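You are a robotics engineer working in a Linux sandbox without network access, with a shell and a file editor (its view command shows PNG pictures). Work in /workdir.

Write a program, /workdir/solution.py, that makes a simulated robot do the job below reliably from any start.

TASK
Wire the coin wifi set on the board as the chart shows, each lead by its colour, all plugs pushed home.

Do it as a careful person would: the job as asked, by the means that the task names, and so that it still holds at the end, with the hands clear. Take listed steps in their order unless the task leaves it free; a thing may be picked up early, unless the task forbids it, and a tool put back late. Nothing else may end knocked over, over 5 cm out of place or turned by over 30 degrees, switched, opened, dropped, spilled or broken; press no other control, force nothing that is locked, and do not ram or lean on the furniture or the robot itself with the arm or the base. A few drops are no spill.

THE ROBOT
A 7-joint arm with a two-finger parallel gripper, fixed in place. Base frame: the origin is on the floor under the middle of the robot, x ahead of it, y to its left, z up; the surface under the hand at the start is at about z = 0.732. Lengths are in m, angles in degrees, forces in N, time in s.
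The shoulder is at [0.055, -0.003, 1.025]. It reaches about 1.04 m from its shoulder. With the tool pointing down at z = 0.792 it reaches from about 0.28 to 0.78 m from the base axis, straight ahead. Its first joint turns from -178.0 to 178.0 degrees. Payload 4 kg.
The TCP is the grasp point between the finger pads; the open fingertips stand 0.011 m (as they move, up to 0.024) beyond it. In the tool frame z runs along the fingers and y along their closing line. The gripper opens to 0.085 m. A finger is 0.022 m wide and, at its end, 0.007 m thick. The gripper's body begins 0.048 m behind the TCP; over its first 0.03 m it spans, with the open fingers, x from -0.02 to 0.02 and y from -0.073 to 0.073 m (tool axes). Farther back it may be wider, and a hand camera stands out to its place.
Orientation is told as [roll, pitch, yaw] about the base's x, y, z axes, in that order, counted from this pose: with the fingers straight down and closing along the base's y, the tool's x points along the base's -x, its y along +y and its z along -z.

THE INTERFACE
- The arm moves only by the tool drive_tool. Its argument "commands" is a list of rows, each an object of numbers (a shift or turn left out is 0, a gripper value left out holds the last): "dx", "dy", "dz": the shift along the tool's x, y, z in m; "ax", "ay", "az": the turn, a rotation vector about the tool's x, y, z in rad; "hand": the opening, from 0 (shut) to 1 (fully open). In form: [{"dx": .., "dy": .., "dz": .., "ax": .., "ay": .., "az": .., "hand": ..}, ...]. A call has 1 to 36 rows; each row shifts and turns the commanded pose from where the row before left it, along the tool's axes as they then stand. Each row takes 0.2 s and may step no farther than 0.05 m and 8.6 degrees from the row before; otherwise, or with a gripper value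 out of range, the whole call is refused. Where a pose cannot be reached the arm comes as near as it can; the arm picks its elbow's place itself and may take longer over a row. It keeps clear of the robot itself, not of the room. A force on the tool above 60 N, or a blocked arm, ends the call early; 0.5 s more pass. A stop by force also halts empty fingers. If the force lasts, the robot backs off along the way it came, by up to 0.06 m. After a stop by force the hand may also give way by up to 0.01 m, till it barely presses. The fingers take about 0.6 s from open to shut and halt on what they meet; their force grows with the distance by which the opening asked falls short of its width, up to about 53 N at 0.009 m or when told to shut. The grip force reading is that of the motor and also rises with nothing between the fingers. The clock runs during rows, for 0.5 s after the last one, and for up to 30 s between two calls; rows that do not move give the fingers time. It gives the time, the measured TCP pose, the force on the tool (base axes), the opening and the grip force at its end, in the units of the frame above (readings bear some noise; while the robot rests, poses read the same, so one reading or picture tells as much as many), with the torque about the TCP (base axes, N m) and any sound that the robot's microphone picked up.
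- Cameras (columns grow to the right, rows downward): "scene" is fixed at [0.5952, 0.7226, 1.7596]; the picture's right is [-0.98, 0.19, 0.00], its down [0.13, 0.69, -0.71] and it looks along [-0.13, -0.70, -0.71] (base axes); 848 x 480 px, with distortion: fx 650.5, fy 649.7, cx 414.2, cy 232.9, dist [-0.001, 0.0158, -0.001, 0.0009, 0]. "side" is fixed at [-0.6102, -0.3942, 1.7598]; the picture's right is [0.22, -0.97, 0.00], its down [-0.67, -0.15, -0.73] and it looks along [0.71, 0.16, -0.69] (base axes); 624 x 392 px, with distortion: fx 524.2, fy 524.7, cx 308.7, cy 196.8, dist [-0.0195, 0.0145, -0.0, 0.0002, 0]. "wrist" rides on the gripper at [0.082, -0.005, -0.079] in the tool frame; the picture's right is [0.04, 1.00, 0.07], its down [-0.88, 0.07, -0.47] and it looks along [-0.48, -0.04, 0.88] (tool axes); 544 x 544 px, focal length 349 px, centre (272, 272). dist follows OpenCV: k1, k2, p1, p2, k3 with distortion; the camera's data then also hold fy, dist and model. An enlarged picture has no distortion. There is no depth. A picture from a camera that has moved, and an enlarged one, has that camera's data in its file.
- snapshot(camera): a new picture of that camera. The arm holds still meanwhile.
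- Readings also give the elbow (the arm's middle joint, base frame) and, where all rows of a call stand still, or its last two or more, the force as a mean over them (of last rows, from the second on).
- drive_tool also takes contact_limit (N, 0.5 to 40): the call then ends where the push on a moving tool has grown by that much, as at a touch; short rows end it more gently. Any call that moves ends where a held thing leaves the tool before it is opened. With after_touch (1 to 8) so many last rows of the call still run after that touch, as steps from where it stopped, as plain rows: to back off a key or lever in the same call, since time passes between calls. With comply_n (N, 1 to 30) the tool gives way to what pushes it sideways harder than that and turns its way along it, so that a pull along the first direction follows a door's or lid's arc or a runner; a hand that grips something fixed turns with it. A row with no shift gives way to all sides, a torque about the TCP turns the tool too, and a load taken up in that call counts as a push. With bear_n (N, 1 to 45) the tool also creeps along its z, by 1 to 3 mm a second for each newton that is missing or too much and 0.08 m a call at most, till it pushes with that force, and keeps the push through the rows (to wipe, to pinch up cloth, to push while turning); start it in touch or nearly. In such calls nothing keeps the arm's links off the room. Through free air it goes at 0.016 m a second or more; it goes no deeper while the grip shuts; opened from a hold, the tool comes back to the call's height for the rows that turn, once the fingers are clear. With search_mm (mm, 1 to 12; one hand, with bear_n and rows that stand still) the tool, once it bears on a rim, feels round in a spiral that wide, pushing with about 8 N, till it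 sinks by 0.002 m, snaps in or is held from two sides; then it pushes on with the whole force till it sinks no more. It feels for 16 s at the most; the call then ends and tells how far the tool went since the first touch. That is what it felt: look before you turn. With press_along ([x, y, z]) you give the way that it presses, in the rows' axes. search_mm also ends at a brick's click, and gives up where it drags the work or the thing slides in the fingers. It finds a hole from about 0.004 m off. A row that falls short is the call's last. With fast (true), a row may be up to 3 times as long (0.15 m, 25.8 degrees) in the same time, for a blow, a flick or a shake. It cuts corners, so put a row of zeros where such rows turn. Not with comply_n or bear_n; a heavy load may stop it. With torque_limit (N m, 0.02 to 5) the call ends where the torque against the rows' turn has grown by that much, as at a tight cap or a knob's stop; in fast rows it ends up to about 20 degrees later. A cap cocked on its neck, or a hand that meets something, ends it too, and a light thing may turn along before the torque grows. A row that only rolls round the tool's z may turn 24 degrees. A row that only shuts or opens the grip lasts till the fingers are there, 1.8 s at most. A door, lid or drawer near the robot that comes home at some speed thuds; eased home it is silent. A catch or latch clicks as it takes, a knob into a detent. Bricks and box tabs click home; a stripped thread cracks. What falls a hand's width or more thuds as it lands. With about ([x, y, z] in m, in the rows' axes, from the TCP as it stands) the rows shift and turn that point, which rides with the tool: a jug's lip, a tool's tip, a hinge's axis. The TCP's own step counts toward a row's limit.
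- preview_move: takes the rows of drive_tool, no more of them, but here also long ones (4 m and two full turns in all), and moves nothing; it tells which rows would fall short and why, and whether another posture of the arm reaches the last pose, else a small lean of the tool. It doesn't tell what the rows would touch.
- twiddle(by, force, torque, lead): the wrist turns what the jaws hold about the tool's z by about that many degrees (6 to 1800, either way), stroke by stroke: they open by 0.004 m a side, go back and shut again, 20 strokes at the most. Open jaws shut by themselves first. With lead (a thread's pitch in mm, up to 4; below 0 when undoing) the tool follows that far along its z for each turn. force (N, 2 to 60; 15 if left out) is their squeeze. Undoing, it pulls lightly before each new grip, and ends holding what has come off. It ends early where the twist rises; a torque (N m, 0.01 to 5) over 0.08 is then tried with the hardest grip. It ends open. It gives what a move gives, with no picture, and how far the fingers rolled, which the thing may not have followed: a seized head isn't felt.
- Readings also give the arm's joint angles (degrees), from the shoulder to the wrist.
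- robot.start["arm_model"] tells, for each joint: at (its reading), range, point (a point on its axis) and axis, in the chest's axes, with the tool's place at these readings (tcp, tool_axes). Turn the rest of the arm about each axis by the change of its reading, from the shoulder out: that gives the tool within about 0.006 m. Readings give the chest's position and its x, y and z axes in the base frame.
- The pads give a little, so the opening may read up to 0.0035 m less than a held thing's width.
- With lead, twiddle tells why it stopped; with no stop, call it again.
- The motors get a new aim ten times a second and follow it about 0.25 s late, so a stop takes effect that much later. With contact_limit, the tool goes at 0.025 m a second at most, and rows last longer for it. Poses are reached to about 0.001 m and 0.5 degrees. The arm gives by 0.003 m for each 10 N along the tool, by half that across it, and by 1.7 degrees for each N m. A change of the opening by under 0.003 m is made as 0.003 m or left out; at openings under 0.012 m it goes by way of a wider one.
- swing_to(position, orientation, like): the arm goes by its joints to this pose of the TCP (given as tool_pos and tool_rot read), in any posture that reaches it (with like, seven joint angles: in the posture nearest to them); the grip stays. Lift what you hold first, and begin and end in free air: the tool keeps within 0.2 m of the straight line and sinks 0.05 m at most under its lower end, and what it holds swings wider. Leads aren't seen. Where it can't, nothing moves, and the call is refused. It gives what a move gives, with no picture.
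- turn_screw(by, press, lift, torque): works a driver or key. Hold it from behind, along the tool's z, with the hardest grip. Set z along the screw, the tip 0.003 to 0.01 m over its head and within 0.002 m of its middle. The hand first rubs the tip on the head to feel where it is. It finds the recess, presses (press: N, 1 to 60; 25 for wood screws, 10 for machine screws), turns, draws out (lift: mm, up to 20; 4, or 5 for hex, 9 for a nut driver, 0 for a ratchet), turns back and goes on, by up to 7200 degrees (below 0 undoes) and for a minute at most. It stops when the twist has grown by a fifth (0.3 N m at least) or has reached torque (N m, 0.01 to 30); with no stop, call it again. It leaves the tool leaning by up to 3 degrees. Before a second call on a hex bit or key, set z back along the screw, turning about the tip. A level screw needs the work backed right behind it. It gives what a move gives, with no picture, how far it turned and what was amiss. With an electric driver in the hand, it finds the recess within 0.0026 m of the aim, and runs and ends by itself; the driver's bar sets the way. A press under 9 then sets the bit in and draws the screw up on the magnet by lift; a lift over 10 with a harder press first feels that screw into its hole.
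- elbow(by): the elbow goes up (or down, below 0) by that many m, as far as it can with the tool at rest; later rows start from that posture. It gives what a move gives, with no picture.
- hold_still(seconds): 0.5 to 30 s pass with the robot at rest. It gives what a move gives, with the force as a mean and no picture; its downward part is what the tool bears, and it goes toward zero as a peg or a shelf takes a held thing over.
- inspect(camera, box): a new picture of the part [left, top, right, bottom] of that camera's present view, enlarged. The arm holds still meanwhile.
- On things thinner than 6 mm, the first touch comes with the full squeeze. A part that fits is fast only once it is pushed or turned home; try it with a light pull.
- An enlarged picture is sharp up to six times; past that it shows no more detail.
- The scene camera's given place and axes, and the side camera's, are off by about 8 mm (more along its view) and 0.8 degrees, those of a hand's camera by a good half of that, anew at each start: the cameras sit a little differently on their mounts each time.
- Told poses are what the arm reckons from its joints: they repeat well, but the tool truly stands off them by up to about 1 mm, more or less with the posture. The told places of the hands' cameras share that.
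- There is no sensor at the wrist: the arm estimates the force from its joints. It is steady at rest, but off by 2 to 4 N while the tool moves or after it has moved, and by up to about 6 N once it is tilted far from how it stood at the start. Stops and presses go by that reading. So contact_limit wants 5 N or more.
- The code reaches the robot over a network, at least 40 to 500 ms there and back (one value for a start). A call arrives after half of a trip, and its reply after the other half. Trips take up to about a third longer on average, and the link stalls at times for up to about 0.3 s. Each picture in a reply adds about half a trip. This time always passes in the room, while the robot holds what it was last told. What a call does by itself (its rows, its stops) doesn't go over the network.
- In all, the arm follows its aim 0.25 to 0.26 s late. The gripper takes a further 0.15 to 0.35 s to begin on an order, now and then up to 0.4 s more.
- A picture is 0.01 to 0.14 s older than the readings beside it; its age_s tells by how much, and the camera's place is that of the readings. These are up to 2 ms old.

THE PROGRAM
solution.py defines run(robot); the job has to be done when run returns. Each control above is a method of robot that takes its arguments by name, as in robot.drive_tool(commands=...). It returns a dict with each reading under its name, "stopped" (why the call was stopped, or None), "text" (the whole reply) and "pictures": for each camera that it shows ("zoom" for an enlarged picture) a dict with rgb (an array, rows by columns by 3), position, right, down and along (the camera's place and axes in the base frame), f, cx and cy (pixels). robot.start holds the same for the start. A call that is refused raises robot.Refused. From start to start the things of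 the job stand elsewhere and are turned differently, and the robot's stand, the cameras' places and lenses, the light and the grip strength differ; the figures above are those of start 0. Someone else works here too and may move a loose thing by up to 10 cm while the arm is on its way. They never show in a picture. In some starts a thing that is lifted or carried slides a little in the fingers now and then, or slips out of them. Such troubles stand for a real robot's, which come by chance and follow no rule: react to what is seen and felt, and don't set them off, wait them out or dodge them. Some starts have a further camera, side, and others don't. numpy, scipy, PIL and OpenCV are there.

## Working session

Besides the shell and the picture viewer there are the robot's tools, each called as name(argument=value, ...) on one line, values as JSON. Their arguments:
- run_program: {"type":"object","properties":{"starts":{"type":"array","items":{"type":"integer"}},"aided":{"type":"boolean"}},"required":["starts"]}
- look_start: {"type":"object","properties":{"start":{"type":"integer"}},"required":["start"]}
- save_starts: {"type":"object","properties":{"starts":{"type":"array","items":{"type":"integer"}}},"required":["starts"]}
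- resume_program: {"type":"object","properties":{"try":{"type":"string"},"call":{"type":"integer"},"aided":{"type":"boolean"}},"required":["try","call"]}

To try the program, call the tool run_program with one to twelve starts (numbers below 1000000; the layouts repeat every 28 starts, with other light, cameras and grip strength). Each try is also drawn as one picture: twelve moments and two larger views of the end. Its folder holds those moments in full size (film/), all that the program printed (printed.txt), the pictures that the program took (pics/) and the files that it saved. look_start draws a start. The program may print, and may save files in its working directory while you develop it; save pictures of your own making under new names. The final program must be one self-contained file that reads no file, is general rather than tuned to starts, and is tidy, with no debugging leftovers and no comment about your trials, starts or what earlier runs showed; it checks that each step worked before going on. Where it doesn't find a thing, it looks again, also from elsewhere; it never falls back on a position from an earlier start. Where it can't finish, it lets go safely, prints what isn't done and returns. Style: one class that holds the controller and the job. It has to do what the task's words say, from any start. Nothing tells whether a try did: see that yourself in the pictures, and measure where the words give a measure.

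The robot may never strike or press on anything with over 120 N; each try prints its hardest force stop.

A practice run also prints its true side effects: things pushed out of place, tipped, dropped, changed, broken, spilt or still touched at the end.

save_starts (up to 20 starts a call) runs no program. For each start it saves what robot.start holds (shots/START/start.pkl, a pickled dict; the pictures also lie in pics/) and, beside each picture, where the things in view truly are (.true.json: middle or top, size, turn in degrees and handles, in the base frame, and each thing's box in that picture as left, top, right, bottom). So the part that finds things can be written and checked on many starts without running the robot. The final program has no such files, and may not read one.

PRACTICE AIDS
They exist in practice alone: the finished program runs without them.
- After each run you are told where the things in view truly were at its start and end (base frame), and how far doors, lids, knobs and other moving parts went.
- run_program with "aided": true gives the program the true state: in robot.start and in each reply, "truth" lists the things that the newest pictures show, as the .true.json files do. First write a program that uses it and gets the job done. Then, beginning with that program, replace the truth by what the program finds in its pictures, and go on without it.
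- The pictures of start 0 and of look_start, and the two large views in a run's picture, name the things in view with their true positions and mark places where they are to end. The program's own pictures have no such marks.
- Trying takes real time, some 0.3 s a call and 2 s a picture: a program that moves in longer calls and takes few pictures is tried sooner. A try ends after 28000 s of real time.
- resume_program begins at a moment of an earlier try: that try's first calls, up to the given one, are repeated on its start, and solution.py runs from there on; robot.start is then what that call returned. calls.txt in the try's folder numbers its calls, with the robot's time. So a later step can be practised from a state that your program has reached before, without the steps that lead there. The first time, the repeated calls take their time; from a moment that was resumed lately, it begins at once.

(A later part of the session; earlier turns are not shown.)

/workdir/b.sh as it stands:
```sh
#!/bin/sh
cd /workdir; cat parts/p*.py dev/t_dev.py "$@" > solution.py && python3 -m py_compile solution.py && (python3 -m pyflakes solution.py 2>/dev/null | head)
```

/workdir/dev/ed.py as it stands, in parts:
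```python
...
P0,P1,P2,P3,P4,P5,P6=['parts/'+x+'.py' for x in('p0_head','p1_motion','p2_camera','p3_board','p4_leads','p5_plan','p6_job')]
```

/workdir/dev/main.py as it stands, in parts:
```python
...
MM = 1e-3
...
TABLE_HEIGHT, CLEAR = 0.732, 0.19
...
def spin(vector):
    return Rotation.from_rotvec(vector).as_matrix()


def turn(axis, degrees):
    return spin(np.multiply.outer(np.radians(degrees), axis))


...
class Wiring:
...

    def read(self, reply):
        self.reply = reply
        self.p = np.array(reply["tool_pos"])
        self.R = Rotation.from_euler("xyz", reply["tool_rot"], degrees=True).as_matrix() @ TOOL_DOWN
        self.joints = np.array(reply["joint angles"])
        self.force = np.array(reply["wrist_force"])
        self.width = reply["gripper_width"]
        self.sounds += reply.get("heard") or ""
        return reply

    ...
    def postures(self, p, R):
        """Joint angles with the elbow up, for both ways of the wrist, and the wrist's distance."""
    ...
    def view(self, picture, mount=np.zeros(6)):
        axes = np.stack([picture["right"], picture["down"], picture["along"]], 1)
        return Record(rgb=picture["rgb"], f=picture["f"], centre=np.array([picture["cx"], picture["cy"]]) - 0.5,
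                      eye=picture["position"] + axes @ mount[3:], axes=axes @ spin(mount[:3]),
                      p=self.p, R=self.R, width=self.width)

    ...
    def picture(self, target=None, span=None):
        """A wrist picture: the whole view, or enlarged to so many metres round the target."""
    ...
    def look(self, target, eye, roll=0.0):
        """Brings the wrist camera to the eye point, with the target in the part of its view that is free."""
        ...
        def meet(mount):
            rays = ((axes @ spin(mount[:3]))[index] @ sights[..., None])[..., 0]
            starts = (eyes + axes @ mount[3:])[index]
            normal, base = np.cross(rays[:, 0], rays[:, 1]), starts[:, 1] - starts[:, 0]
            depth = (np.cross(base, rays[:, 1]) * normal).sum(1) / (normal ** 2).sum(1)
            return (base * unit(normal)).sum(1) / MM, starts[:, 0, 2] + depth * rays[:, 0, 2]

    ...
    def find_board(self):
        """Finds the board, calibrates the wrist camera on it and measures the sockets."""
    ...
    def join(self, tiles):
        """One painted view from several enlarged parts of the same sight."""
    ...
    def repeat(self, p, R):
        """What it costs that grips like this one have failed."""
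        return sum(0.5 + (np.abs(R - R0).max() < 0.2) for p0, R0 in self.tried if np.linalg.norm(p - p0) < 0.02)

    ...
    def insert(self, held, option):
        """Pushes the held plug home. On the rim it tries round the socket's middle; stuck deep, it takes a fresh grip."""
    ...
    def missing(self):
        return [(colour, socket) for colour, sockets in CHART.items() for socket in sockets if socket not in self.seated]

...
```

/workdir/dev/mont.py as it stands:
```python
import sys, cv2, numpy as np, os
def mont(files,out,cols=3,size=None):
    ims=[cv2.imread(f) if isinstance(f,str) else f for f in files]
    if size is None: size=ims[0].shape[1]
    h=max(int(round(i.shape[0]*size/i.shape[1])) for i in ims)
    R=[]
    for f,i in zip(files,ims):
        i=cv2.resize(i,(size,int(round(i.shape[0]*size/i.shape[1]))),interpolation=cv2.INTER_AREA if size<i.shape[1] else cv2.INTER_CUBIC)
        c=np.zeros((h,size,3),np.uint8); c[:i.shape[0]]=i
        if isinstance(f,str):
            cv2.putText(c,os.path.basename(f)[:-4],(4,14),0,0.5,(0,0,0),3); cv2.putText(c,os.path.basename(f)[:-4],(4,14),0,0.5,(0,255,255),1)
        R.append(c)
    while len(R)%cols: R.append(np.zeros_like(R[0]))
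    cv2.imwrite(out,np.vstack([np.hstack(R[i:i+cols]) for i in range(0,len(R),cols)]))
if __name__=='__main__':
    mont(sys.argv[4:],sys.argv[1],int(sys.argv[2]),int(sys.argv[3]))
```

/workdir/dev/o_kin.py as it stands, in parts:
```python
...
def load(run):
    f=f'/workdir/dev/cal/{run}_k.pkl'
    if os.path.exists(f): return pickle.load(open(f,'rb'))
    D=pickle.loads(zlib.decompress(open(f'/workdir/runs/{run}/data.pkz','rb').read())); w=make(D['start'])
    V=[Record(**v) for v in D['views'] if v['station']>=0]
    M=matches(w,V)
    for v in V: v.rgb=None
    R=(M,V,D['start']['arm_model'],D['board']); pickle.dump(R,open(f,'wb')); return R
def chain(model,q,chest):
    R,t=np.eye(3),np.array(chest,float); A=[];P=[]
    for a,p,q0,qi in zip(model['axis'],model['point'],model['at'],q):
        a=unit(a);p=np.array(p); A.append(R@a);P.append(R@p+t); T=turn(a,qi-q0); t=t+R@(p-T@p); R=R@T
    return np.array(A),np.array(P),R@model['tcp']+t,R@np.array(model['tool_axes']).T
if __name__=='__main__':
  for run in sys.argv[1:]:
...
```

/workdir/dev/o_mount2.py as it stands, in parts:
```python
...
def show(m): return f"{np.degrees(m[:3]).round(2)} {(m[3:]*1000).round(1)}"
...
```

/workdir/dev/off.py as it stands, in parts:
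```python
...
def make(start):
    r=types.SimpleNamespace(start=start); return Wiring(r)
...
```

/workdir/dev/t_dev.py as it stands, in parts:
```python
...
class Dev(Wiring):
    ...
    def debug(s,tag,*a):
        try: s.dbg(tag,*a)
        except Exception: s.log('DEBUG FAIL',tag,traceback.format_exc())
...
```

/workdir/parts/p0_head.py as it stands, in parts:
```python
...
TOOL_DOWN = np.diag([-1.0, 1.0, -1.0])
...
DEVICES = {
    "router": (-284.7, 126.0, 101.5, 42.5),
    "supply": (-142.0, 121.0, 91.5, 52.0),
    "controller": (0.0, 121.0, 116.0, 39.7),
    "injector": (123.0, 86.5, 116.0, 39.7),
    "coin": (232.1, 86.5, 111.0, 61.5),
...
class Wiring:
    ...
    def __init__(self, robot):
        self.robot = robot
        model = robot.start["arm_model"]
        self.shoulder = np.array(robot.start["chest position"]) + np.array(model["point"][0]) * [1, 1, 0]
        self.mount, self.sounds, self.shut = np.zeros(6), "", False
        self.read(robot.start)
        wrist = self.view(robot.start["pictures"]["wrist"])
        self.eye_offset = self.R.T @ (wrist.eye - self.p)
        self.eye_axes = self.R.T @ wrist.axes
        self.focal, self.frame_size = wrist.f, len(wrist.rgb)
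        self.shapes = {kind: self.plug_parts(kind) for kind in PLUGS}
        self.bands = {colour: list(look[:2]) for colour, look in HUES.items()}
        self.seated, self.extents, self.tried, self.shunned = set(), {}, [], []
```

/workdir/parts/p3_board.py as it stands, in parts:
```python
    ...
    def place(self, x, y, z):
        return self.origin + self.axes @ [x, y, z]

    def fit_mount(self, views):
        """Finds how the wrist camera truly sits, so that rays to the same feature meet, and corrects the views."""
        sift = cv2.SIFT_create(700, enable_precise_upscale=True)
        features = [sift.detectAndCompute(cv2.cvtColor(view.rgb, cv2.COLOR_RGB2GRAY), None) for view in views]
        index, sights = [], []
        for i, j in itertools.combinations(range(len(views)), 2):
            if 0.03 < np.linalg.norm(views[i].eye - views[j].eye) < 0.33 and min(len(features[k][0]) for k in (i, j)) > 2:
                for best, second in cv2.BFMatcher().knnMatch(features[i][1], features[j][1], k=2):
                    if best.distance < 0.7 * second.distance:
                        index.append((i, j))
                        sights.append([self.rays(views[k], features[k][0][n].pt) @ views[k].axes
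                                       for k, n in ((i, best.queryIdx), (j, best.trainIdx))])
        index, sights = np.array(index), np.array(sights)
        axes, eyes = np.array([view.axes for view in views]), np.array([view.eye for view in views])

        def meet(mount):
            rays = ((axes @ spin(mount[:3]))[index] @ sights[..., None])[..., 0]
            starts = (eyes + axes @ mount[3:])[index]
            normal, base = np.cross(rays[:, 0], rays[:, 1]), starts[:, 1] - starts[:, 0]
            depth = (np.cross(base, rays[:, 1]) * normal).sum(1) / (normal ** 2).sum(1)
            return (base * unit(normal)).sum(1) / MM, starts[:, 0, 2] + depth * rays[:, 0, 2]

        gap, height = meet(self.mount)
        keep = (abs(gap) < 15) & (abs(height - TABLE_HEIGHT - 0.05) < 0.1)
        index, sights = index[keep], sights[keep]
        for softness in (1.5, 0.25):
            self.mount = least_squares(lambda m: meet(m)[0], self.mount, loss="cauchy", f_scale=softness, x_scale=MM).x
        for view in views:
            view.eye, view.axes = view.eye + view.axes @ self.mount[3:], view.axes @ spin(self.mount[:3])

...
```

```bash
cd /workdir/dev && cat > o_kin2.py <<'E'
from o_kin import *
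from off import _st
def prep(run):
    M,V,model,B=load(run)
    st=np.array([v.station for v in V])
    C=[chain(model,v.joints,v.chest) for v in V]; A=np.array([c[0] for c in C])[:,1:6]; P=np.array([c[1] for c in C])[:,1:6]
    gap,h=meet(M,np.zeros(6)); keep=(abs(gap)<15)&(abs(h-TABLE_HEIGHT-0.05)<0.1); M=(M[0][keep],M[1][keep],*M[2:])
    return M,V,model,B,st,A,P
def corr(M,m,A,P):
    w=A*m[6:11,None]; return (M[0],M[1],spin(w.sum(1))@M[2],M[3]+np.cross(w,M[3][:,None]-P).sum(1))
def points(M,m,A,P):
    index,sights,axes,eyes=corr(M,m,A,P)
    rays = ((axes @ spin(m[:3]))[index] @ sights[..., None])[..., 0]; starts = (eyes + axes @ m[3:6])[index]
    normal, base = np.cross(rays[:, 0], rays[:, 1]), starts[:, 1] - starts[:, 0]
    return starts[:,0]+rays[:,0]*((np.cross(base, rays[:, 1]) * normal).sum(1) / (normal ** 2).sum(1))[:,None]
def fit(M,A,P,n=11,prior=0):
    m=np.zeros(n); G=lambda m:meet(corr(M,np.r_[m,np.zeros(11-n)],A,P),m[:6])[0]
    for s in (1.5,0.25): m=least_squares(lambda m:np.r_[G(m),np.repeat(m[6:]*50,prior)],m,loss='cauchy',f_scale=s,x_scale=MM).x
    return np.r_[m,np.zeros(11-n)]
if __name__=='__main__':
  for run in sys.argv[1:]:
    run=os.path.basename(run); M,V,model,B,st,A,P=prep(run); print(run)
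    w=make(_st); w.origin,w.axes,w.scale,w.sockets=B[:4]
    sub=lambda S:(M[0][k:=np.isin(st[M[0]],S).all(1)],M[1][k],*M[2:])
    full=fit(M,A,P); M9=sub(range(9)); ok=abs(meet(corr(M9,full,A,P),full[:6])[0])<0.3; M9=(M9[0][ok],M9[1][ok],*M9[2:]); X0=points(M9,full,A,P)
    def tcp(m,p,R):
        q=w.postures(p,R)[0][0]; a,pp,_,_=chain(model,q,V[0].chest); return np.cross(a[1:6]*m[6:,None],p-pp[1:6]).sum(0)
    for name,S,n,pr in (('all',range(24),11,0),('9 old',range(9),6,0),('9',range(9),11,0),('9 prior',range(9),11,30),('12',range(12),11,0),('9+4',[*range(9),13,14,21,23],11,0),('9+2',[*range(9),16,18],11,0),('extra',range(12,24),11,0)):
        m=fit(sub(list(S)),A,P,n,pr); g=meet(corr(M,m,A,P),m[:6])[0]; dX=points(M9,m,A,P)-X0; E=[]
        for s in w.sockets.values():
            d=np.median(dX[np.argsort(np.linalg.norm(X0-s,axis=1))[:60]],0)
            for sw in (-50,0,50):
              for way in (1,-1):
                R=turn(Z,sw)@w.axes@turn(X,45)*[way,-way,-1]@turn(Z,90); E.append((d-tcp(m,s,R)+tcp(full,s,R))@w.axes*1000)
        E=np.array(E); print(f"  {name:8s}{show(m[:6])} {np.degrees(m[6:]).round(2)} med {np.median(abs(g)):.2f} err mean {E.mean(0).round(2)} max {abs(E).max(0).round(2)}")
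E
python3 o_kin2.py ../runs/024_*
```

```text
024_start132
  all     [ 0.41 -0.24  0.51] [-0.9  0.5  2.7] [-0.07 -0.03 -0.06 -0.   -0.01] med 0.20 err mean [0. 0. 0.] max [0. 0. 0.]
  9 old   [ 0.56 -0.22  0.51] [-1.2  1.3  2.9] [0. 0. 0. 0. 0.] med 0.35 err mean [-0.04 -0.22  0.74] max [0.5  0.44 1.72]
  9       [ 0.46 -0.25  0.53] [-1.   0.6  2.6] [-0.09 -0.05 -0.05  0.    0.01] med 0.26 err mean [-0.08  0.05  0.09] max [0.26 0.2  0.33]
  9 prior [ 0.46 -0.25  0.53] [-1.   0.6  2.6] [-0.09 -0.05 -0.06  0.    0.01] med 0.26 err mean [-0.08  0.05  0.1 ] max [0.26 0.2  0.33]
  12      [ 0.42 -0.25  0.52] [-1.   0.5  2.7] [-0.08 -0.04 -0.05  0.   -0.02] med 0.24 err mean [-0.13  0.21  0.01] max [0.28 0.32 0.29]
  9+4     [ 0.42 -0.27  0.51] [-0.8  0.5  2.7] [-0.07 -0.03 -0.06 -0.01 -0.  ] med 0.21 err mean [-0.08  0.03 -0.03] max [0.13 0.12 0.15]
  9+2     [ 0.41 -0.28  0.51] [-0.7  0.4  2.9] [-0.1  -0.03 -0.04 -0.01 -0.02] med 0.21 err mean [ 0.01  0.14 -0.1 ] max [0.16 0.23 0.36]
  extra   [ 0.42 -0.23  0.52] [-1.   0.6  2.7] [-0.05 -0.05 -0.04  0.   -0.01] med 0.21 err mean [-0.02 -0.07  0.16] max [0.17 0.14 0.3 ]
024_start137
  all     [ 0.05 -0.23 -0.22] [-2.2  1.2 -2.2] [ 0.09 -0.26 -0.11  0.14  0.24] med 0.15 err mean [0. 0. 0.] max [0. 0. 0.]
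  9 old   [ 0.36 -0.73 -0.47] [0.5 3.  0.3] [0. 0. 0. 0. 0.] med 0.91 err mean [ 0.36  0.9  -2.51] max [2.25 2.79 6.13]
  9       [ 0.04 -0.34 -0.22] [-1.6  1.3 -2.2] [ 0.04 -0.27 -0.09  0.15  0.24] med 0.20 err mean [ 0.02 -0.19 -0.09] max [0.13 0.28 0.39]
  9 prior [ 0.04 -0.34 -0.22] [-1.6  1.3 -2.2] [ 0.04 -0.27 -0.09  0.15  0.24] med 0.20 err mean [ 0.02 -0.19 -0.1 ] max [0.13 0.28 0.4 ]
  12      [ 0.05 -0.31 -0.23] [-1.8  1.4 -2.1] [ 0.07 -0.26 -0.1   0.14  0.24] med 0.18 err mean [ 0.   -0.14 -0.1 ] max [0.07 0.19 0.26]
  9+4     [ 0.05 -0.24 -0.22] [-2.3  1.3 -2.5] [ 0.09 -0.26 -0.11  0.14  0.24] med 0.16 err mean [-0.04 -0.01  0.04] max [0.17 0.04 0.31]
  9+2     [ 0.01 -0.25 -0.22] [-2.1  1.1 -2. ] [ 0.06 -0.26 -0.09  0.14  0.23] med 0.17 err mean [ 0.08 -0.06 -0.15] max [0.15 0.15 0.26]
  extra   [ 0.1  -0.24 -0.22] [-2.2  1.3 -1.9] [ 0.12 -0.27 -0.13  0.13  0.21] med 0.19 err mean [ 0.04  0.33 -0.09] max [0.31 0.54 0.45]
024_start138
  all     [ 0.23  0.39 -0.34] [ -3.4  -1.6 -11.5] [-0.01 -0.05 -0.02  0.07  0.1 ] med 0.17 err mean [0. 0. 0.] max [0. 0. 0.]
  9 old   [ 0.19  0.23 -0.45] [ -2.3  -1.7 -11. ] [0. 0. 0. 0. 0.] med 0.52 err mean [-0.19  0.32 -0.25] max [1.05 1.03 1.15]
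  9       [ 0.31  0.38 -0.33] [ -3.4  -1.5 -11.7] [-0.05 -0.06 -0.01  0.06  0.14] med 0.28 err mean [ 0.   -0.09  0.03] max [0.31 0.3  0.48]
  9 prior [ 0.31  0.38 -0.33] [ -3.4  -1.5 -11.7] [-0.05 -0.06 -0.01  0.06  0.14] med 0.28 err mean [ 0.   -0.09  0.03] max [0.31 0.3  0.48]
  12      [ 0.27  0.36 -0.32] [ -3.3  -1.7 -11.6] [-0.09 -0.07  0.01  0.08  0.11] med 0.23 err mean [ 0.    0.11 -0.15] max [0.36 0.24 0.41]
  9+4     [ 0.29  0.43 -0.35] [ -3.6  -1.3 -11.5] [-0.01 -0.03 -0.02  0.06  0.1 ] med 0.19 err mean [-0.04 -0.09 -0.02] max [0.12 0.18 0.14]
  9+2     [ 0.31  0.37 -0.34] [ -3.3  -1.4 -11.5] [-0.04 -0.05 -0.01  0.07  0.1 ] med 0.18 err mean [-0.04  0.06 -0.11] max [0.11 0.12 0.28]
  extra   [ 0.29  0.44 -0.32] [ -3.7  -1.4 -11.3] [-0.01 -0.04 -0.03  0.07  0.1 ] med 0.20 err mean [ 0.    0.08 -0.11] max [0.13 0.14 0.29]
024_start142
  all     [ 0.39  0.17 -0.01] [-1.2  2.5 -3.6] [ 0.14 -0.1  -0.14  0.3   0.01] med 0.16 err mean [0. 0. 0.] max [0. 0. 0.]
  9 old   [ 0.85 -0.41 -0.36] [ 2.1  9.4 -5.2] [0. 0. 0. 0. 0.] med 2.34 err mean [-1.18 -4.8  -0.42] max [4.32 6.81 6.29]
  9       [0.35 0.26 0.  ] [-1.7  2.1 -3.6] [ 0.13 -0.11 -0.14  0.3  -0.01] med 0.26 err mean [-0.08  0.37 -0.1 ] max [0.33 0.53 0.4 ]
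  9 prior [0.35 0.26 0.  ] [-1.7  2.1 -3.6] [ 0.13 -0.11 -0.14  0.3  -0.02] med 0.26 err mean [-0.09  0.36 -0.11] max [0.33 0.53 0.4 ]
  12      [0.36 0.25 0.  ] [-1.7  2.2 -3.7] [ 0.12 -0.12 -0.13  0.3   0.  ] med 0.21 err mean [-0.09  0.17 -0.09] max [0.2  0.27 0.26]
  9+4     [ 0.4   0.18 -0.  ] [-1.3  2.5 -3.8] [ 0.13 -0.11 -0.13  0.3   0.01] med 0.17 err mean [-0.02  0.06  0.01] max [0.09 0.11 0.11]
  9+2     [ 0.4   0.22 -0.01] [-1.4  2.5 -3.6] [ 0.05 -0.12 -0.11  0.29 -0.01] med 0.21 err mean [-0.08  0.13 -0.38] max [0.32 0.32 0.73]
  extra   [0.44 0.25 0.06] [-1.4  2.8 -3.6] [ 0.16 -0.06 -0.13  0.32 -0.  ] med 0.29 err mean [0.38 0.14 0.15] max [0.54 0.38 0.77]
```

```bash
cd /workdir/dev && cat ed.py && grep -n "mount" ../parts/*.py t_dev.py off.py | cut -c1-170
```

```text
def sub(f,a,b,n=1):
    f='/workdir/'+f; s=open(f).read(); assert s.count(a)>=1,(f,a); open(f,'w').write(s.replace(a,b) if n==0 else s.replace(a,b,n))
def between(f,a,b,new):
    f='/workdir/'+f; s=open(f).read(); i=s.index(a); j=s.index(b,i); open(f,'w').write(s[:i]+new+s[j:])
P0,P1,P2,P3,P4,P5,P6=['parts/'+x+'.py' for x in('p0_head','p1_motion','p2_camera','p3_board','p4_leads','p5_plan','p6_job')]
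../parts/p0_head.py:112:        self.mount, self.sounds, self.shut = np.zeros(6), "", False
../parts/p2_camera.py:4:    def view(self, picture, mount=np.zeros(6)):
../parts/p2_camera.py:7:                      eye=picture["position"] + axes @ mount[3:], axes=axes @ spin(mount[:3]),
../parts/p2_camera.py:32:            return self.view(self.robot.snapshot(camera="wrist")["pictures"]["wrist"], self.mount)
../parts/p2_camera.py:38:        return self.view(reply["pictures"]["zoom"], self.mount)
../parts/p3_board.py:45:    def fit_mount(self, views):
../parts/p3_board.py:60:        def meet(mount):
../parts/p3_board.py:61:            rays = ((axes @ spin(mount[:3]))[index] @ sights[..., None])[..., 0]
../parts/p3_board.py:62:            starts = (eyes + axes @ mount[3:])[index]
../parts/p3_board.py:67:        gap, height = meet(self.mount)
../parts/p3_board.py:71:            self.mount = least_squares(lambda m: meet(m)[0], self.mount, loss="cauchy", f_scale=softness, x_scale=MM).x
../parts/p3_board.py:73:            view.eye, view.axes = view.eye + view.axes @ self.mount[3:], view.axes @ spin(self.mount[:3])
../parts/p3_board.py:171:            self.mount, wide, close = np.zeros(6), [], {name: [] for name in DEVICES}
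../parts/p3_board.py:179:            self.fit_mount(wide + sum(close.values(), []))
t_dev.py:100:        super().find_board(); s.log('board',True,s.origin*1000,heading(s.axes[:,0]),s.scale,s.mount*1000); s.dump('state')
off.py:49:    j['rgb']=cv2.imread(f)[:,:,::-1].copy(); return w.view(j,w.mount)
```

```bash
cd /workdir/dev && sed -n 105,125p ../parts/p0_head.py && sed -n 160,190p ../parts/p3_board.py && python3 - <<'E'
from ed import *
sub(P0,'''        model = robot.start["arm_model"]
        self.shoulder = np.array(robot.start["chest position"]) + np.array(model["point"][0]) * [1, 1, 0]
        self.mount, self.sounds, self.shut = np.zeros(6), "", False
''','''        self.arm, self.chest = robot.start["arm_model"], np.array(robot.start["chest position"])
        self.shoulder = self.chest + np.array(self.arm["point"][0]) * [1, 1, 0]
        # Found by calibration: how the wrist camera is turned and shifted on its mount, and the zeros of joints 2 to 6.
        self.errors = np.zeros(11)
        self.sounds, self.shut = "", False
''')
sub(P1,'''        self.reply = reply
        self.p = np.array(reply["tool_pos"])
        self.R = Rotation.from_euler("xyz", reply["tool_rot"], degrees=True).as_matrix() @ TOOL_DOWN
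        self.joints = np.array(reply["joint angles"])
''','''        """Takes in a reply, with the tool's pose corrected for the joints' zeros."""
        self.reply = reply
        self.joints = np.array(reply["joint angles"])
        twist = self.errors[6:] @ self.twists()
        self.p = spin(twist[:3]) @ reply["tool_pos"] + twist[3:]
        self.R = spin(twist[:3]) @ Rotation.from_euler("xyz", reply["tool_rot"], degrees=True).as_matrix() @ TOOL_DOWN
''')
sub(P1,'''    def read(self, reply):''','''    def twists(self):
        """How joints 2 to 6 turn the hand about the base's origin and shift it, for each radian."""
        R, shift, twists = np.eye(3), self.chest, []
        for axis, point, angle in zip(self.arm["axis"], self.arm["point"], self.joints - self.arm["at"]):
            pivot = R @ point + shift
            twists.append(np.r_[R @ axis, np.cross(pivot, R @ axis)])
            R = R @ turn(axis, angle)
            shift = pivot - R @ point
        return np.array(twists[1:6])

    def read(self, reply):''')
sub(P2,'''    def view(self, picture, mount=np.zeros(6)):''','''    def view(self, picture):''')
sub(P2,'''                      eye=picture["position"] + axes @ mount[3:], axes=axes @ spin(mount[:3]),
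                      p=self.p, R=self.R, width=self.width)
''','''                      eye=np.array(picture["position"]), axes=axes, p=self.p, R=self.R, width=self.width, twists=self.twists())

    @staticmethod
    def true_camera(view, errors):
        """The wrist camera's true place and axes, from the told ones."""
        twist = errors[6:] @ view.twists
        return spin(twist[:3]) @ (view.eye + view.axes @ errors[3:6]) + twist[3:], spin(twist[:3]) @ view.axes @ spin(errors[:3])

    def correct(self, view):
        view.eye, view.axes = self.true_camera(view, self.errors)
        return view
''')
sub(P2,'self.view(self.robot.snapshot(camera="wrist")["pictures"]["wrist"], self.mount)','self.correct(self.view(self.robot.snapshot(camera="wrist")["pictures"]["wrist"]))')
sub(P2,'self.view(reply["pictures"]["zoom"], self.mount)','self.correct(self.view(reply["pictures"]["zoom"]))')
sub(P3,'''    def fit_mount(self, views):
        """Finds how the wrist camera truly sits, so that rays to the same feature meet, and corrects the views."""''','''    def calibrate(self, views):
        """Finds the errors of camera and joints with which the rays to the same feature meet, and corrects the views."""''')
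sub(P3,'''        axes, eyes = np.array([view.axes for view in views]), np.array([view.eye for view in views])

        def meet(mount):
            rays = ((axes @ spin(mount[:3]))[index] @ sights[..., None])[..., 0]
            starts = (eyes + axes @ mount[3:])[index]
''','''
        def meet(errors):
            starts, axes = (np.array(part)[index] for part in zip(*(self.true_camera(view, errors) for view in views)))
            rays = (axes @ sights[..., None])[..., 0]
''')
sub(P3,'meet(self.mount)','meet(self.errors)')
sub(P3,'self.mount = least_squares(lambda m: meet(m)[0], self.mount,','self.errors = least_squares(lambda errors: meet(errors)[0], self.errors,')
sub(P3,'view.eye, view.axes = view.eye + view.axes @ self.mount[3:], view.axes @ spin(self.mount[:3])','self.correct(view)\n        self.debug("calib", np.median(abs(meet(self.errors)[0])).round(2), np.degrees(self.errors[:3]).round(2).tolist(), self.errors[3:6] * 1000, np.degrees(self.errors[6:]).round(2).tolist())')
sub(P3,'self.mount, wide, close = np.zeros(6), [], {name: [] for name in DEVICES}','self.errors, wide, rolled, close = np.zeros(11), [], [], {name: [] for name in DEVICES}')
sub(P3,'''            self.fit_mount(wide + sum(close.values(), []))
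''','''            for x, roll in ((0.2, 70), (-0.14, 70), (-0.14, -70), (0.2, -70)):
                self.look(self.place(x, 0, 0.045), self.place(x, -0.08, 0.27), roll)
                rolled += [self.picture(), self.picture(self.place(x, 0, 0.045), 0.17)]
            self.calibrate(wide + rolled + sum(close.values(), []))
''')
sub('dev/t_dev.py',',s.mount*1000','')
sub('dev/off.py','w.view(j,w.mount)','w.correct(w.view(j))')
E
grep -n "def next_lead" -A24 ../parts/p6_job.py
```

```text
class Wiring:
    """The controller and the job."""

    def __init__(self, robot):
        self.robot = robot
        model = robot.start["arm_model"]
        self.shoulder = np.array(robot.start["chest position"]) + np.array(model["point"][0]) * [1, 1, 0]
        self.mount, self.sounds, self.shut = np.zeros(6), "", False
        self.read(robot.start)
        wrist = self.view(robot.start["pictures"]["wrist"])
        self.eye_offset = self.R.T @ (wrist.eye - self.p)
        self.eye_axes = self.R.T @ wrist.axes
        self.focal, self.frame_size = wrist.f, len(wrist.rgb)
        self.shapes = {kind: self.plug_parts(kind) for kind in PLUGS}
        self.bands = {colour: list(look[:2]) for colour, look in HUES.items()}
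        self.seated, self.extents, self.tried, self.shunned = set(), {}, [], []
        views = [self.view(picture) for picture in self.robot.start["pictures"].values()]
        self.drive([dict(hand=0.3)])
        for bearing in (None, -25, 15, -65):
            if bearing is None and self.spot_board(views):
                target = self.origin
            else:
                target = turn(Z, bearing or 0) @ [0.65, 0, TABLE_HEIGHT]
            self.look(target, target * [0.8, 0.8, 1] + 0.58 * Z)
            views.append(self.picture())
            if not self.spot_board(views):
                continue
            self.mount, wide, close = np.zeros(6), [], {name: [] for name in DEVICES}
            for k, pair in enumerate(zip(list(DEVICES)[::2], list(DEVICES)[1::2])):
                x = np.mean([DEVICES[name][0] for name in pair]) * MM
                for side, back in ((-1, 0.03), (0, 0.14), (1, 0.03)):
                    self.look(self.place(x, 0, 0.045), self.place(x + 0.11 * side, -back, 0.33), 30 * side * (-1) ** k)
                    wide.append(self.picture())
                    for name in pair:
                        close[name].append(self.picture(self.place(DEVICES[name][0] * MM, 0, 0.045), 0.17))
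            self.fit_mount(wide + sum(close.values(), []))
            if self.spot_board(wide) and self.fit_board(close):
                self.labels = np.vstack([self.lettering(name, close[name]) for name in ("supply", "controller", "injector")])
                return
            views = wide[1::3]
        raise Setback("the board was not found")
345:    def next_lead(self, setbacks, in_a_row):
346-        """The first unfinished lead of the chart; one that keeps failing waits till others have had their turn."""
347-        waiting = [colour for colour, _ in self.missing() if setbacks[colour] < 25]
348-        rounds = {colour: max(in_a_row[other] // 7 for other in waiting if other in (colour, *AFTER.get(colour, ())))
349-                  for colour in waiting}
350-        return min(rounds, key=rounds.get, default=None)
351-
352-    def wire(self):
353-        """Goes through the chart, and looks the plugs over at the end and whenever one was heard to come out."""
354-        setbacks, in_a_row = dict.fromkeys(CHART, 0), dict.fromkeys(CHART, 0)
355-        while colour := self.next_lead(setbacks, in_a_row):
356-            done = self.attempt(self.connect, colour, min(3 + 0.6 * in_a_row[colour], 7))
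357-            in_a_row[colour] = 0 if done else in_a_row[colour] + 1
358-            setbacks[colour] += not done
359-            self.attempt(self.rise)
360-            self.debug(*(("seated", colour) if done else ("setback", colour, self.why)))
361-            if "pop" in self.sounds or not self.missing():
362-                count = len(self.seated)
363-                any(self.attempt(self.check_sockets) for _ in range(2))
364-                setbacks[colour] += 3 * (len(self.seated) < count)
365-
366-    def work(self):
367-        if any(self.attempt(self.find_board) for _ in range(2)):
368-            self.wire()
369-        for colour, socket in self.missing():
```

```bash
cd /workdir/dev && grep -c "mount" ../parts/*.py; grep -n "calibrate\|errors" ../parts/*.py | cut -c1-160; python3 - <<'E'
from ed import *
s=open('/workdir/'+P6).read()
if 'sum(in_a_row' not in s:
    sub(P6,'''        waiting = [colour for colour, _ in self.missing() if setbacks[colour] < 25]
''','''        waiting = [colour for colour, _ in self.missing() if setbacks[colour] < 25 and sum(in_a_row.values()) < 36]
''')
E
cat > t_cal.py <<'E'


def run(robot):
    d=Dev(robot); d.find_board(); print(open('log.txt').read(), d.joints)
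E
cd .. && ./b.sh dev/t_cal.py
```

```text
../parts/p0_head.py:1
../parts/p1_motion.py:0
../parts/p2_camera.py:0
../parts/p3_board.py:0
../parts/p4_leads.py:0
../parts/p5_plan.py:0
../parts/p6_job.py:0
../parts/p0_head.py:113:        self.errors = np.zeros(11)
../parts/p1_motion.py:18:        twist = self.errors[6:] @ self.twists()
../parts/p2_camera.py:10:    def true_camera(view, errors):
../parts/p2_camera.py:12:        twist = errors[6:] @ view.twists
../parts/p2_camera.py:13:        return spin(twist[:3]) @ (view.eye + view.axes @ errors[3:6]) + twist[3:], spin(twist[:3]) @ view.axes @ spin(errors[:3])
../parts/p2_camera.py:16:        view.eye, view.axes = self.true_camera(view, self.errors)
../parts/p3_board.py:45:    def calibrate(self, views):
../parts/p3_board.py:46:        """Finds the errors of camera and joints with which the rays to the same feature meet, and corrects the views."""
../parts/p3_board.py:59:        def meet(errors):
../parts/p3_board.py:60:            starts, axes = (np.array(part)[index] for part in zip(*(self.true_camera(view, errors) for view in views)))
../parts/p3_board.py:66:        gap, height = meet(self.errors)
../parts/p3_board.py:70:            self.errors = least_squares(lambda errors: meet(errors)[0], self.errors, loss="cauchy", f_scale=softness, x_scale=MM).x
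../parts/p3_board.py:73:        self.debug("calib", np.median(abs(meet(self.errors)[0])).round(2), np.degrees(self.errors[:3]).round(2).tolist(), self.errors[3:
../parts/p3_board.py:159:        """Finds the board, calibrates the wrist camera on it and measures the sockets."""
../parts/p3_board.py:171:            self.errors, wide, rolled, close = np.zeros(11), [], [], {name: [] for name in DEVICES}
../parts/p3_board.py:182:            self.calibrate(wide + rolled + sum(close.values(), []))
```

run_program(starts=[142,137,138], aided=true)

```text
start 142: the program ran to its end; ended at 68 s after 67 calls; force stops 0; side effects: none; picture: runs/025_start142/film.png
truly, at the start (base frame, m): blue lead middle [0.555, -0.255, 0.731]; blue plug middle [0.668, -0.062, 0.735], turned -27.0 degrees; blue plug middle [0.423, -0.438, 0.735], turned 144.0 degrees; red lead middle [0.638, -0.207, 0.732]; red plug middle [0.676, -0.091, 0.734], turned -16.0 degrees; red plug middle [0.564, -0.312, 0.734], turned 138.0 degrees; yellow lead middle [0.41, -0.455, 0.733]; yellow plug middle [0.538, -0.341, 0.735], turned -70.0 degrees; yellow plug middle [0.331, -0.609, 0.735], turned 159.0 degrees; orange lead middle [0.526, -0.172, 0.731]; orange plug middle [0.633, -0.022, 0.734], turned -37.0 degrees; orange plug middle [0.405, -0.312, 0.734], turned 144.0 degrees; white lead middle [0.293, -0.529, 0.731]; white plug middle [0.331, -0.403, 0.733], turned -17.0 degrees; white plug middle [0.251, -0.647, 0.733], turned 138.0 degrees; green lead middle [0.57, -0.11, 0.735]
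truly, at the end (base frame, m): blue lead middle [0.555, -0.255, 0.731]; blue plug middle [0.668, -0.062, 0.735], turned -27.0 degrees; blue plug middle [0.423, -0.438, 0.735], turned 144.0 degrees; red lead middle [0.638, -0.207, 0.732]; red plug middle [0.676, -0.091, 0.734], turned -16.0 degrees; red plug middle [0.564, -0.312, 0.734], turned 138.0 degrees; yellow lead middle [0.41, -0.455, 0.733]; yellow plug middle [0.538, -0.341, 0.735], turned -70.0 degrees; yellow plug middle [0.331, -0.609, 0.735], turned 159.0 degrees; orange lead middle [0.526, -0.172, 0.731]; orange plug middle [0.633, -0.022, 0.734], turned -37.0 degrees; orange plug middle [0.405, -0.312, 0.734], turned 144.0 degrees; white lead middle [0.293, -0.529, 0.731]; white plug middle [0.331, -0.403, 0.733], turned -17.0 degrees; white plug middle [0.251, -0.647, 0.733], turned 138.0 degrees; green lead middle [0.57, -0.11, 0.735]
67 t68 calib 1.48 [0.35, 0.23, -0.0] [-1.4  2.2 -3.8] [0.12, -0.1, -0.14, 0.3, -0.01]
67 t68 board True [ 627.  -388.1  729.2] -128.42896831742453 0.956952951460931
 [ -38.4   39.1   -0.5   84.9   31.3   40.6 -104.6]

start 137: the program ran to its end; ended at 64 s after 67 calls; force stops 0; side effects: none; picture: runs/025_start137/film.png
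truly, at the start (base frame, m): blue lead middle [0.339, -0.49, 0.741]; blue plug middle [0.518, -0.353, 0.744], turned -62.0 degrees; blue plug middle [0.152, -0.61, 0.744], turned 101.0 degrees; red lead middle [0.487, -0.272, 0.741]; red plug middle [0.604, -0.235, 0.743], turned -93.0 degrees; red plug middle [0.414, -0.365, 0.743], turned 148.0 degrees; yellow lead middle [0.25, -0.602, 0.741]; yellow plug middle [0.379, -0.487, 0.744], turned -47.0 degrees; yellow plug middle [0.103, -0.664, 0.744], turned 74.0 degrees; orange lead middle [0.456, -0.259, 0.741]; orange plug middle [0.591, -0.133, 0.743], turned -47.0 degrees; orange plug middle [0.32, -0.385, 0.743], turned 133.0 degrees; white lead middle [0.146, -0.525, 0.741]; white plug middle [0.226, -0.432, 0.742], turned -77.0 degrees; white plug middle [0.085, -0.639, 0.742], turned 152.0 degrees; green lead middle [0.447, -0.225, 0.741]
truly, at the end (base frame, m): blue lead middle [0.339, -0.49, 0.741]; blue plug middle [0.518, -0.353, 0.744], turned -62.0 degrees; blue plug middle [0.152, -0.61, 0.744], turned 101.0 degrees; red lead middle [0.487, -0.272, 0.741]; red plug middle [0.604, -0.235, 0.743], turned -93.0 degrees; red plug middle [0.414, -0.365, 0.743], turned 148.0 degrees; yellow lead middle [0.25, -0.602, 0.741]; yellow plug middle [0.379, -0.487, 0.744], turned -47.0 degrees; yellow plug middle [0.103, -0.664, 0.744], turned 74.0 degrees; orange lead middle [0.456, -0.259, 0.741]; orange plug middle [0.591, -0.133, 0.743], turned -47.0 degrees; orange plug middle [0.32, -0.385, 0.743], turned 133.0 degrees; white lead middle [0.146, -0.525, 0.741]; white plug middle [0.226, -0.432, 0.742], turned -77.0 degrees; white plug middle [0.085, -0.639, 0.742], turned 152.0 degrees; green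 lead middle [0.447, -0.225, 0.741]
67 t64 calib 2.15 [0.08, -0.28, -0.21] [-1.9  1.2 -2.2] [0.06, -0.23, -0.1, 0.14, 0.23]
67 t64 board True [ 476.7 -520.1  738.2] -137.74405565152531 0.952542339958706
 [-42.   41.5  27.2  82.7  -1.9  38.4 -82.6]

start 138: the program ran to its end; ended at 53 s after 67 calls; force stops 0; side effects: none; picture: runs/025_start138/film.png
truly, at the start (base frame, m): blue lead middle [0.483, -0.386, 0.733]; blue plug middle [0.644, -0.225, 0.737], turned -44.0 degrees; blue plug middle [0.312, -0.535, 0.737], turned 125.0 degrees; red lead middle [0.526, -0.289, 0.736]; red plug middle [0.609, -0.198, 0.736], turned -29.0 degrees; red plug middle [0.412, -0.321, 0.736], turned 74.0 degrees; yellow lead middle [0.326, -0.543, 0.736]; yellow plug middle [0.463, -0.442, 0.737], turned -60.0 degrees; yellow plug middle [0.214, -0.668, 0.737], turned 123.0 degrees; orange lead middle [0.454, -0.266, 0.733]; orange plug middle [0.552, -0.162, 0.736], turned -28.0 degrees; orange plug middle [0.342, -0.37, 0.736], turned 163.0 degrees; white lead middle [0.18, -0.58, 0.733]; white plug middle [0.277, -0.505, 0.735], turned -24.0 degrees; white plug middle [0.083, -0.66, 0.735], turned 135.0 degrees; green lead middle [0.48, -0.337, 0.735]
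truly, at the end (base frame, m): blue lead middle [0.483, -0.386, 0.733]; blue plug middle [0.644, -0.225, 0.737], turned -44.0 degrees; blue plug middle [0.312, -0.535, 0.737], turned 125.0 degrees; red lead middle [0.526, -0.289, 0.736]; red plug middle [0.609, -0.198, 0.736], turned -29.0 degrees; red plug middle [0.412, -0.321, 0.736], turned 74.0 degrees; yellow lead middle [0.326, -0.543, 0.736]; yellow plug middle [0.463, -0.442, 0.737], turned -60.0 degrees; yellow plug middle [0.214, -0.668, 0.737], turned 123.0 degrees; orange lead middle [0.454, -0.266, 0.733]; orange plug middle [0.552, -0.162, 0.736], turned -28.0 degrees; orange plug middle [0.342, -0.37, 0.736], turned 163.0 degrees; white lead middle [0.18, -0.58, 0.733]; white plug middle [0.277, -0.505, 0.735], turned -24.0 degrees; white plug middle [0.083, -0.66, 0.735], turned 135.0 degrees; green lead middle [0.48, -0.337, 0.735]
67 t52 calib 2.72 [0.21, 0.36, -0.37] [ -3.3  -1.6 -11.7] [0.04, -0.01, -0.06, 0.05, 0.07]
67 t52 board True [ 504.9 -530.8  730. ] -133.9801633096534 0.9884633491644829
 [-51.6  40.1  10.5  82.5   7.1  31.9 -82.2]
```

```bash
cd /workdir && python3 - <<'E'
p='parts/p3_board.py'
L=open(p).read().split('\n')
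i=next(k for k,l in enumerate(L) if 'self.debug("calib"' in l)
l=L.pop(i); L.insert(i-2,l)
s='\n'.join(L).replace("Finds the board, calibrates the wrist camera on it and measures the sockets.","Finds the board, calibrates the wrist camera and the arm on it and measures the sockets.")
open(p,'w').write(s)
E
sed -n 64,76p parts/p3_board.py | cut -c1-120; ./b.sh; mkdir -p old/v8 && cp parts/* old/v8/; rm -rf runs/023_*/pics/[1-9][0-9][0-9]* runs/020_*/pics runs/021_*/pics
```

```text
            return (base * unit(normal)).sum(1) / MM, starts[:, 0, 2] + depth * rays[:, 0, 2]

        gap, height = meet(self.errors)
        keep = (abs(gap) < 15) & (abs(height - TABLE_HEIGHT - 0.05) < 0.1)
        index, sights = index[keep], sights[keep]
        for softness in (1.5, 0.25):
            self.errors = least_squares(lambda errors: meet(errors)[0], self.errors, loss="cauchy", f_scale=softness, x_
        self.debug("calib", np.median(abs(meet(self.errors)[0])).round(2), np.degrees(self.errors[:3]).round(2).tolist()
        for view in views:
            self.correct(view)

    def plan_view(self, view, middle, half, pitch):
        """The picture redrawn as seen from above on the level of a point, in the board's axes."""
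```

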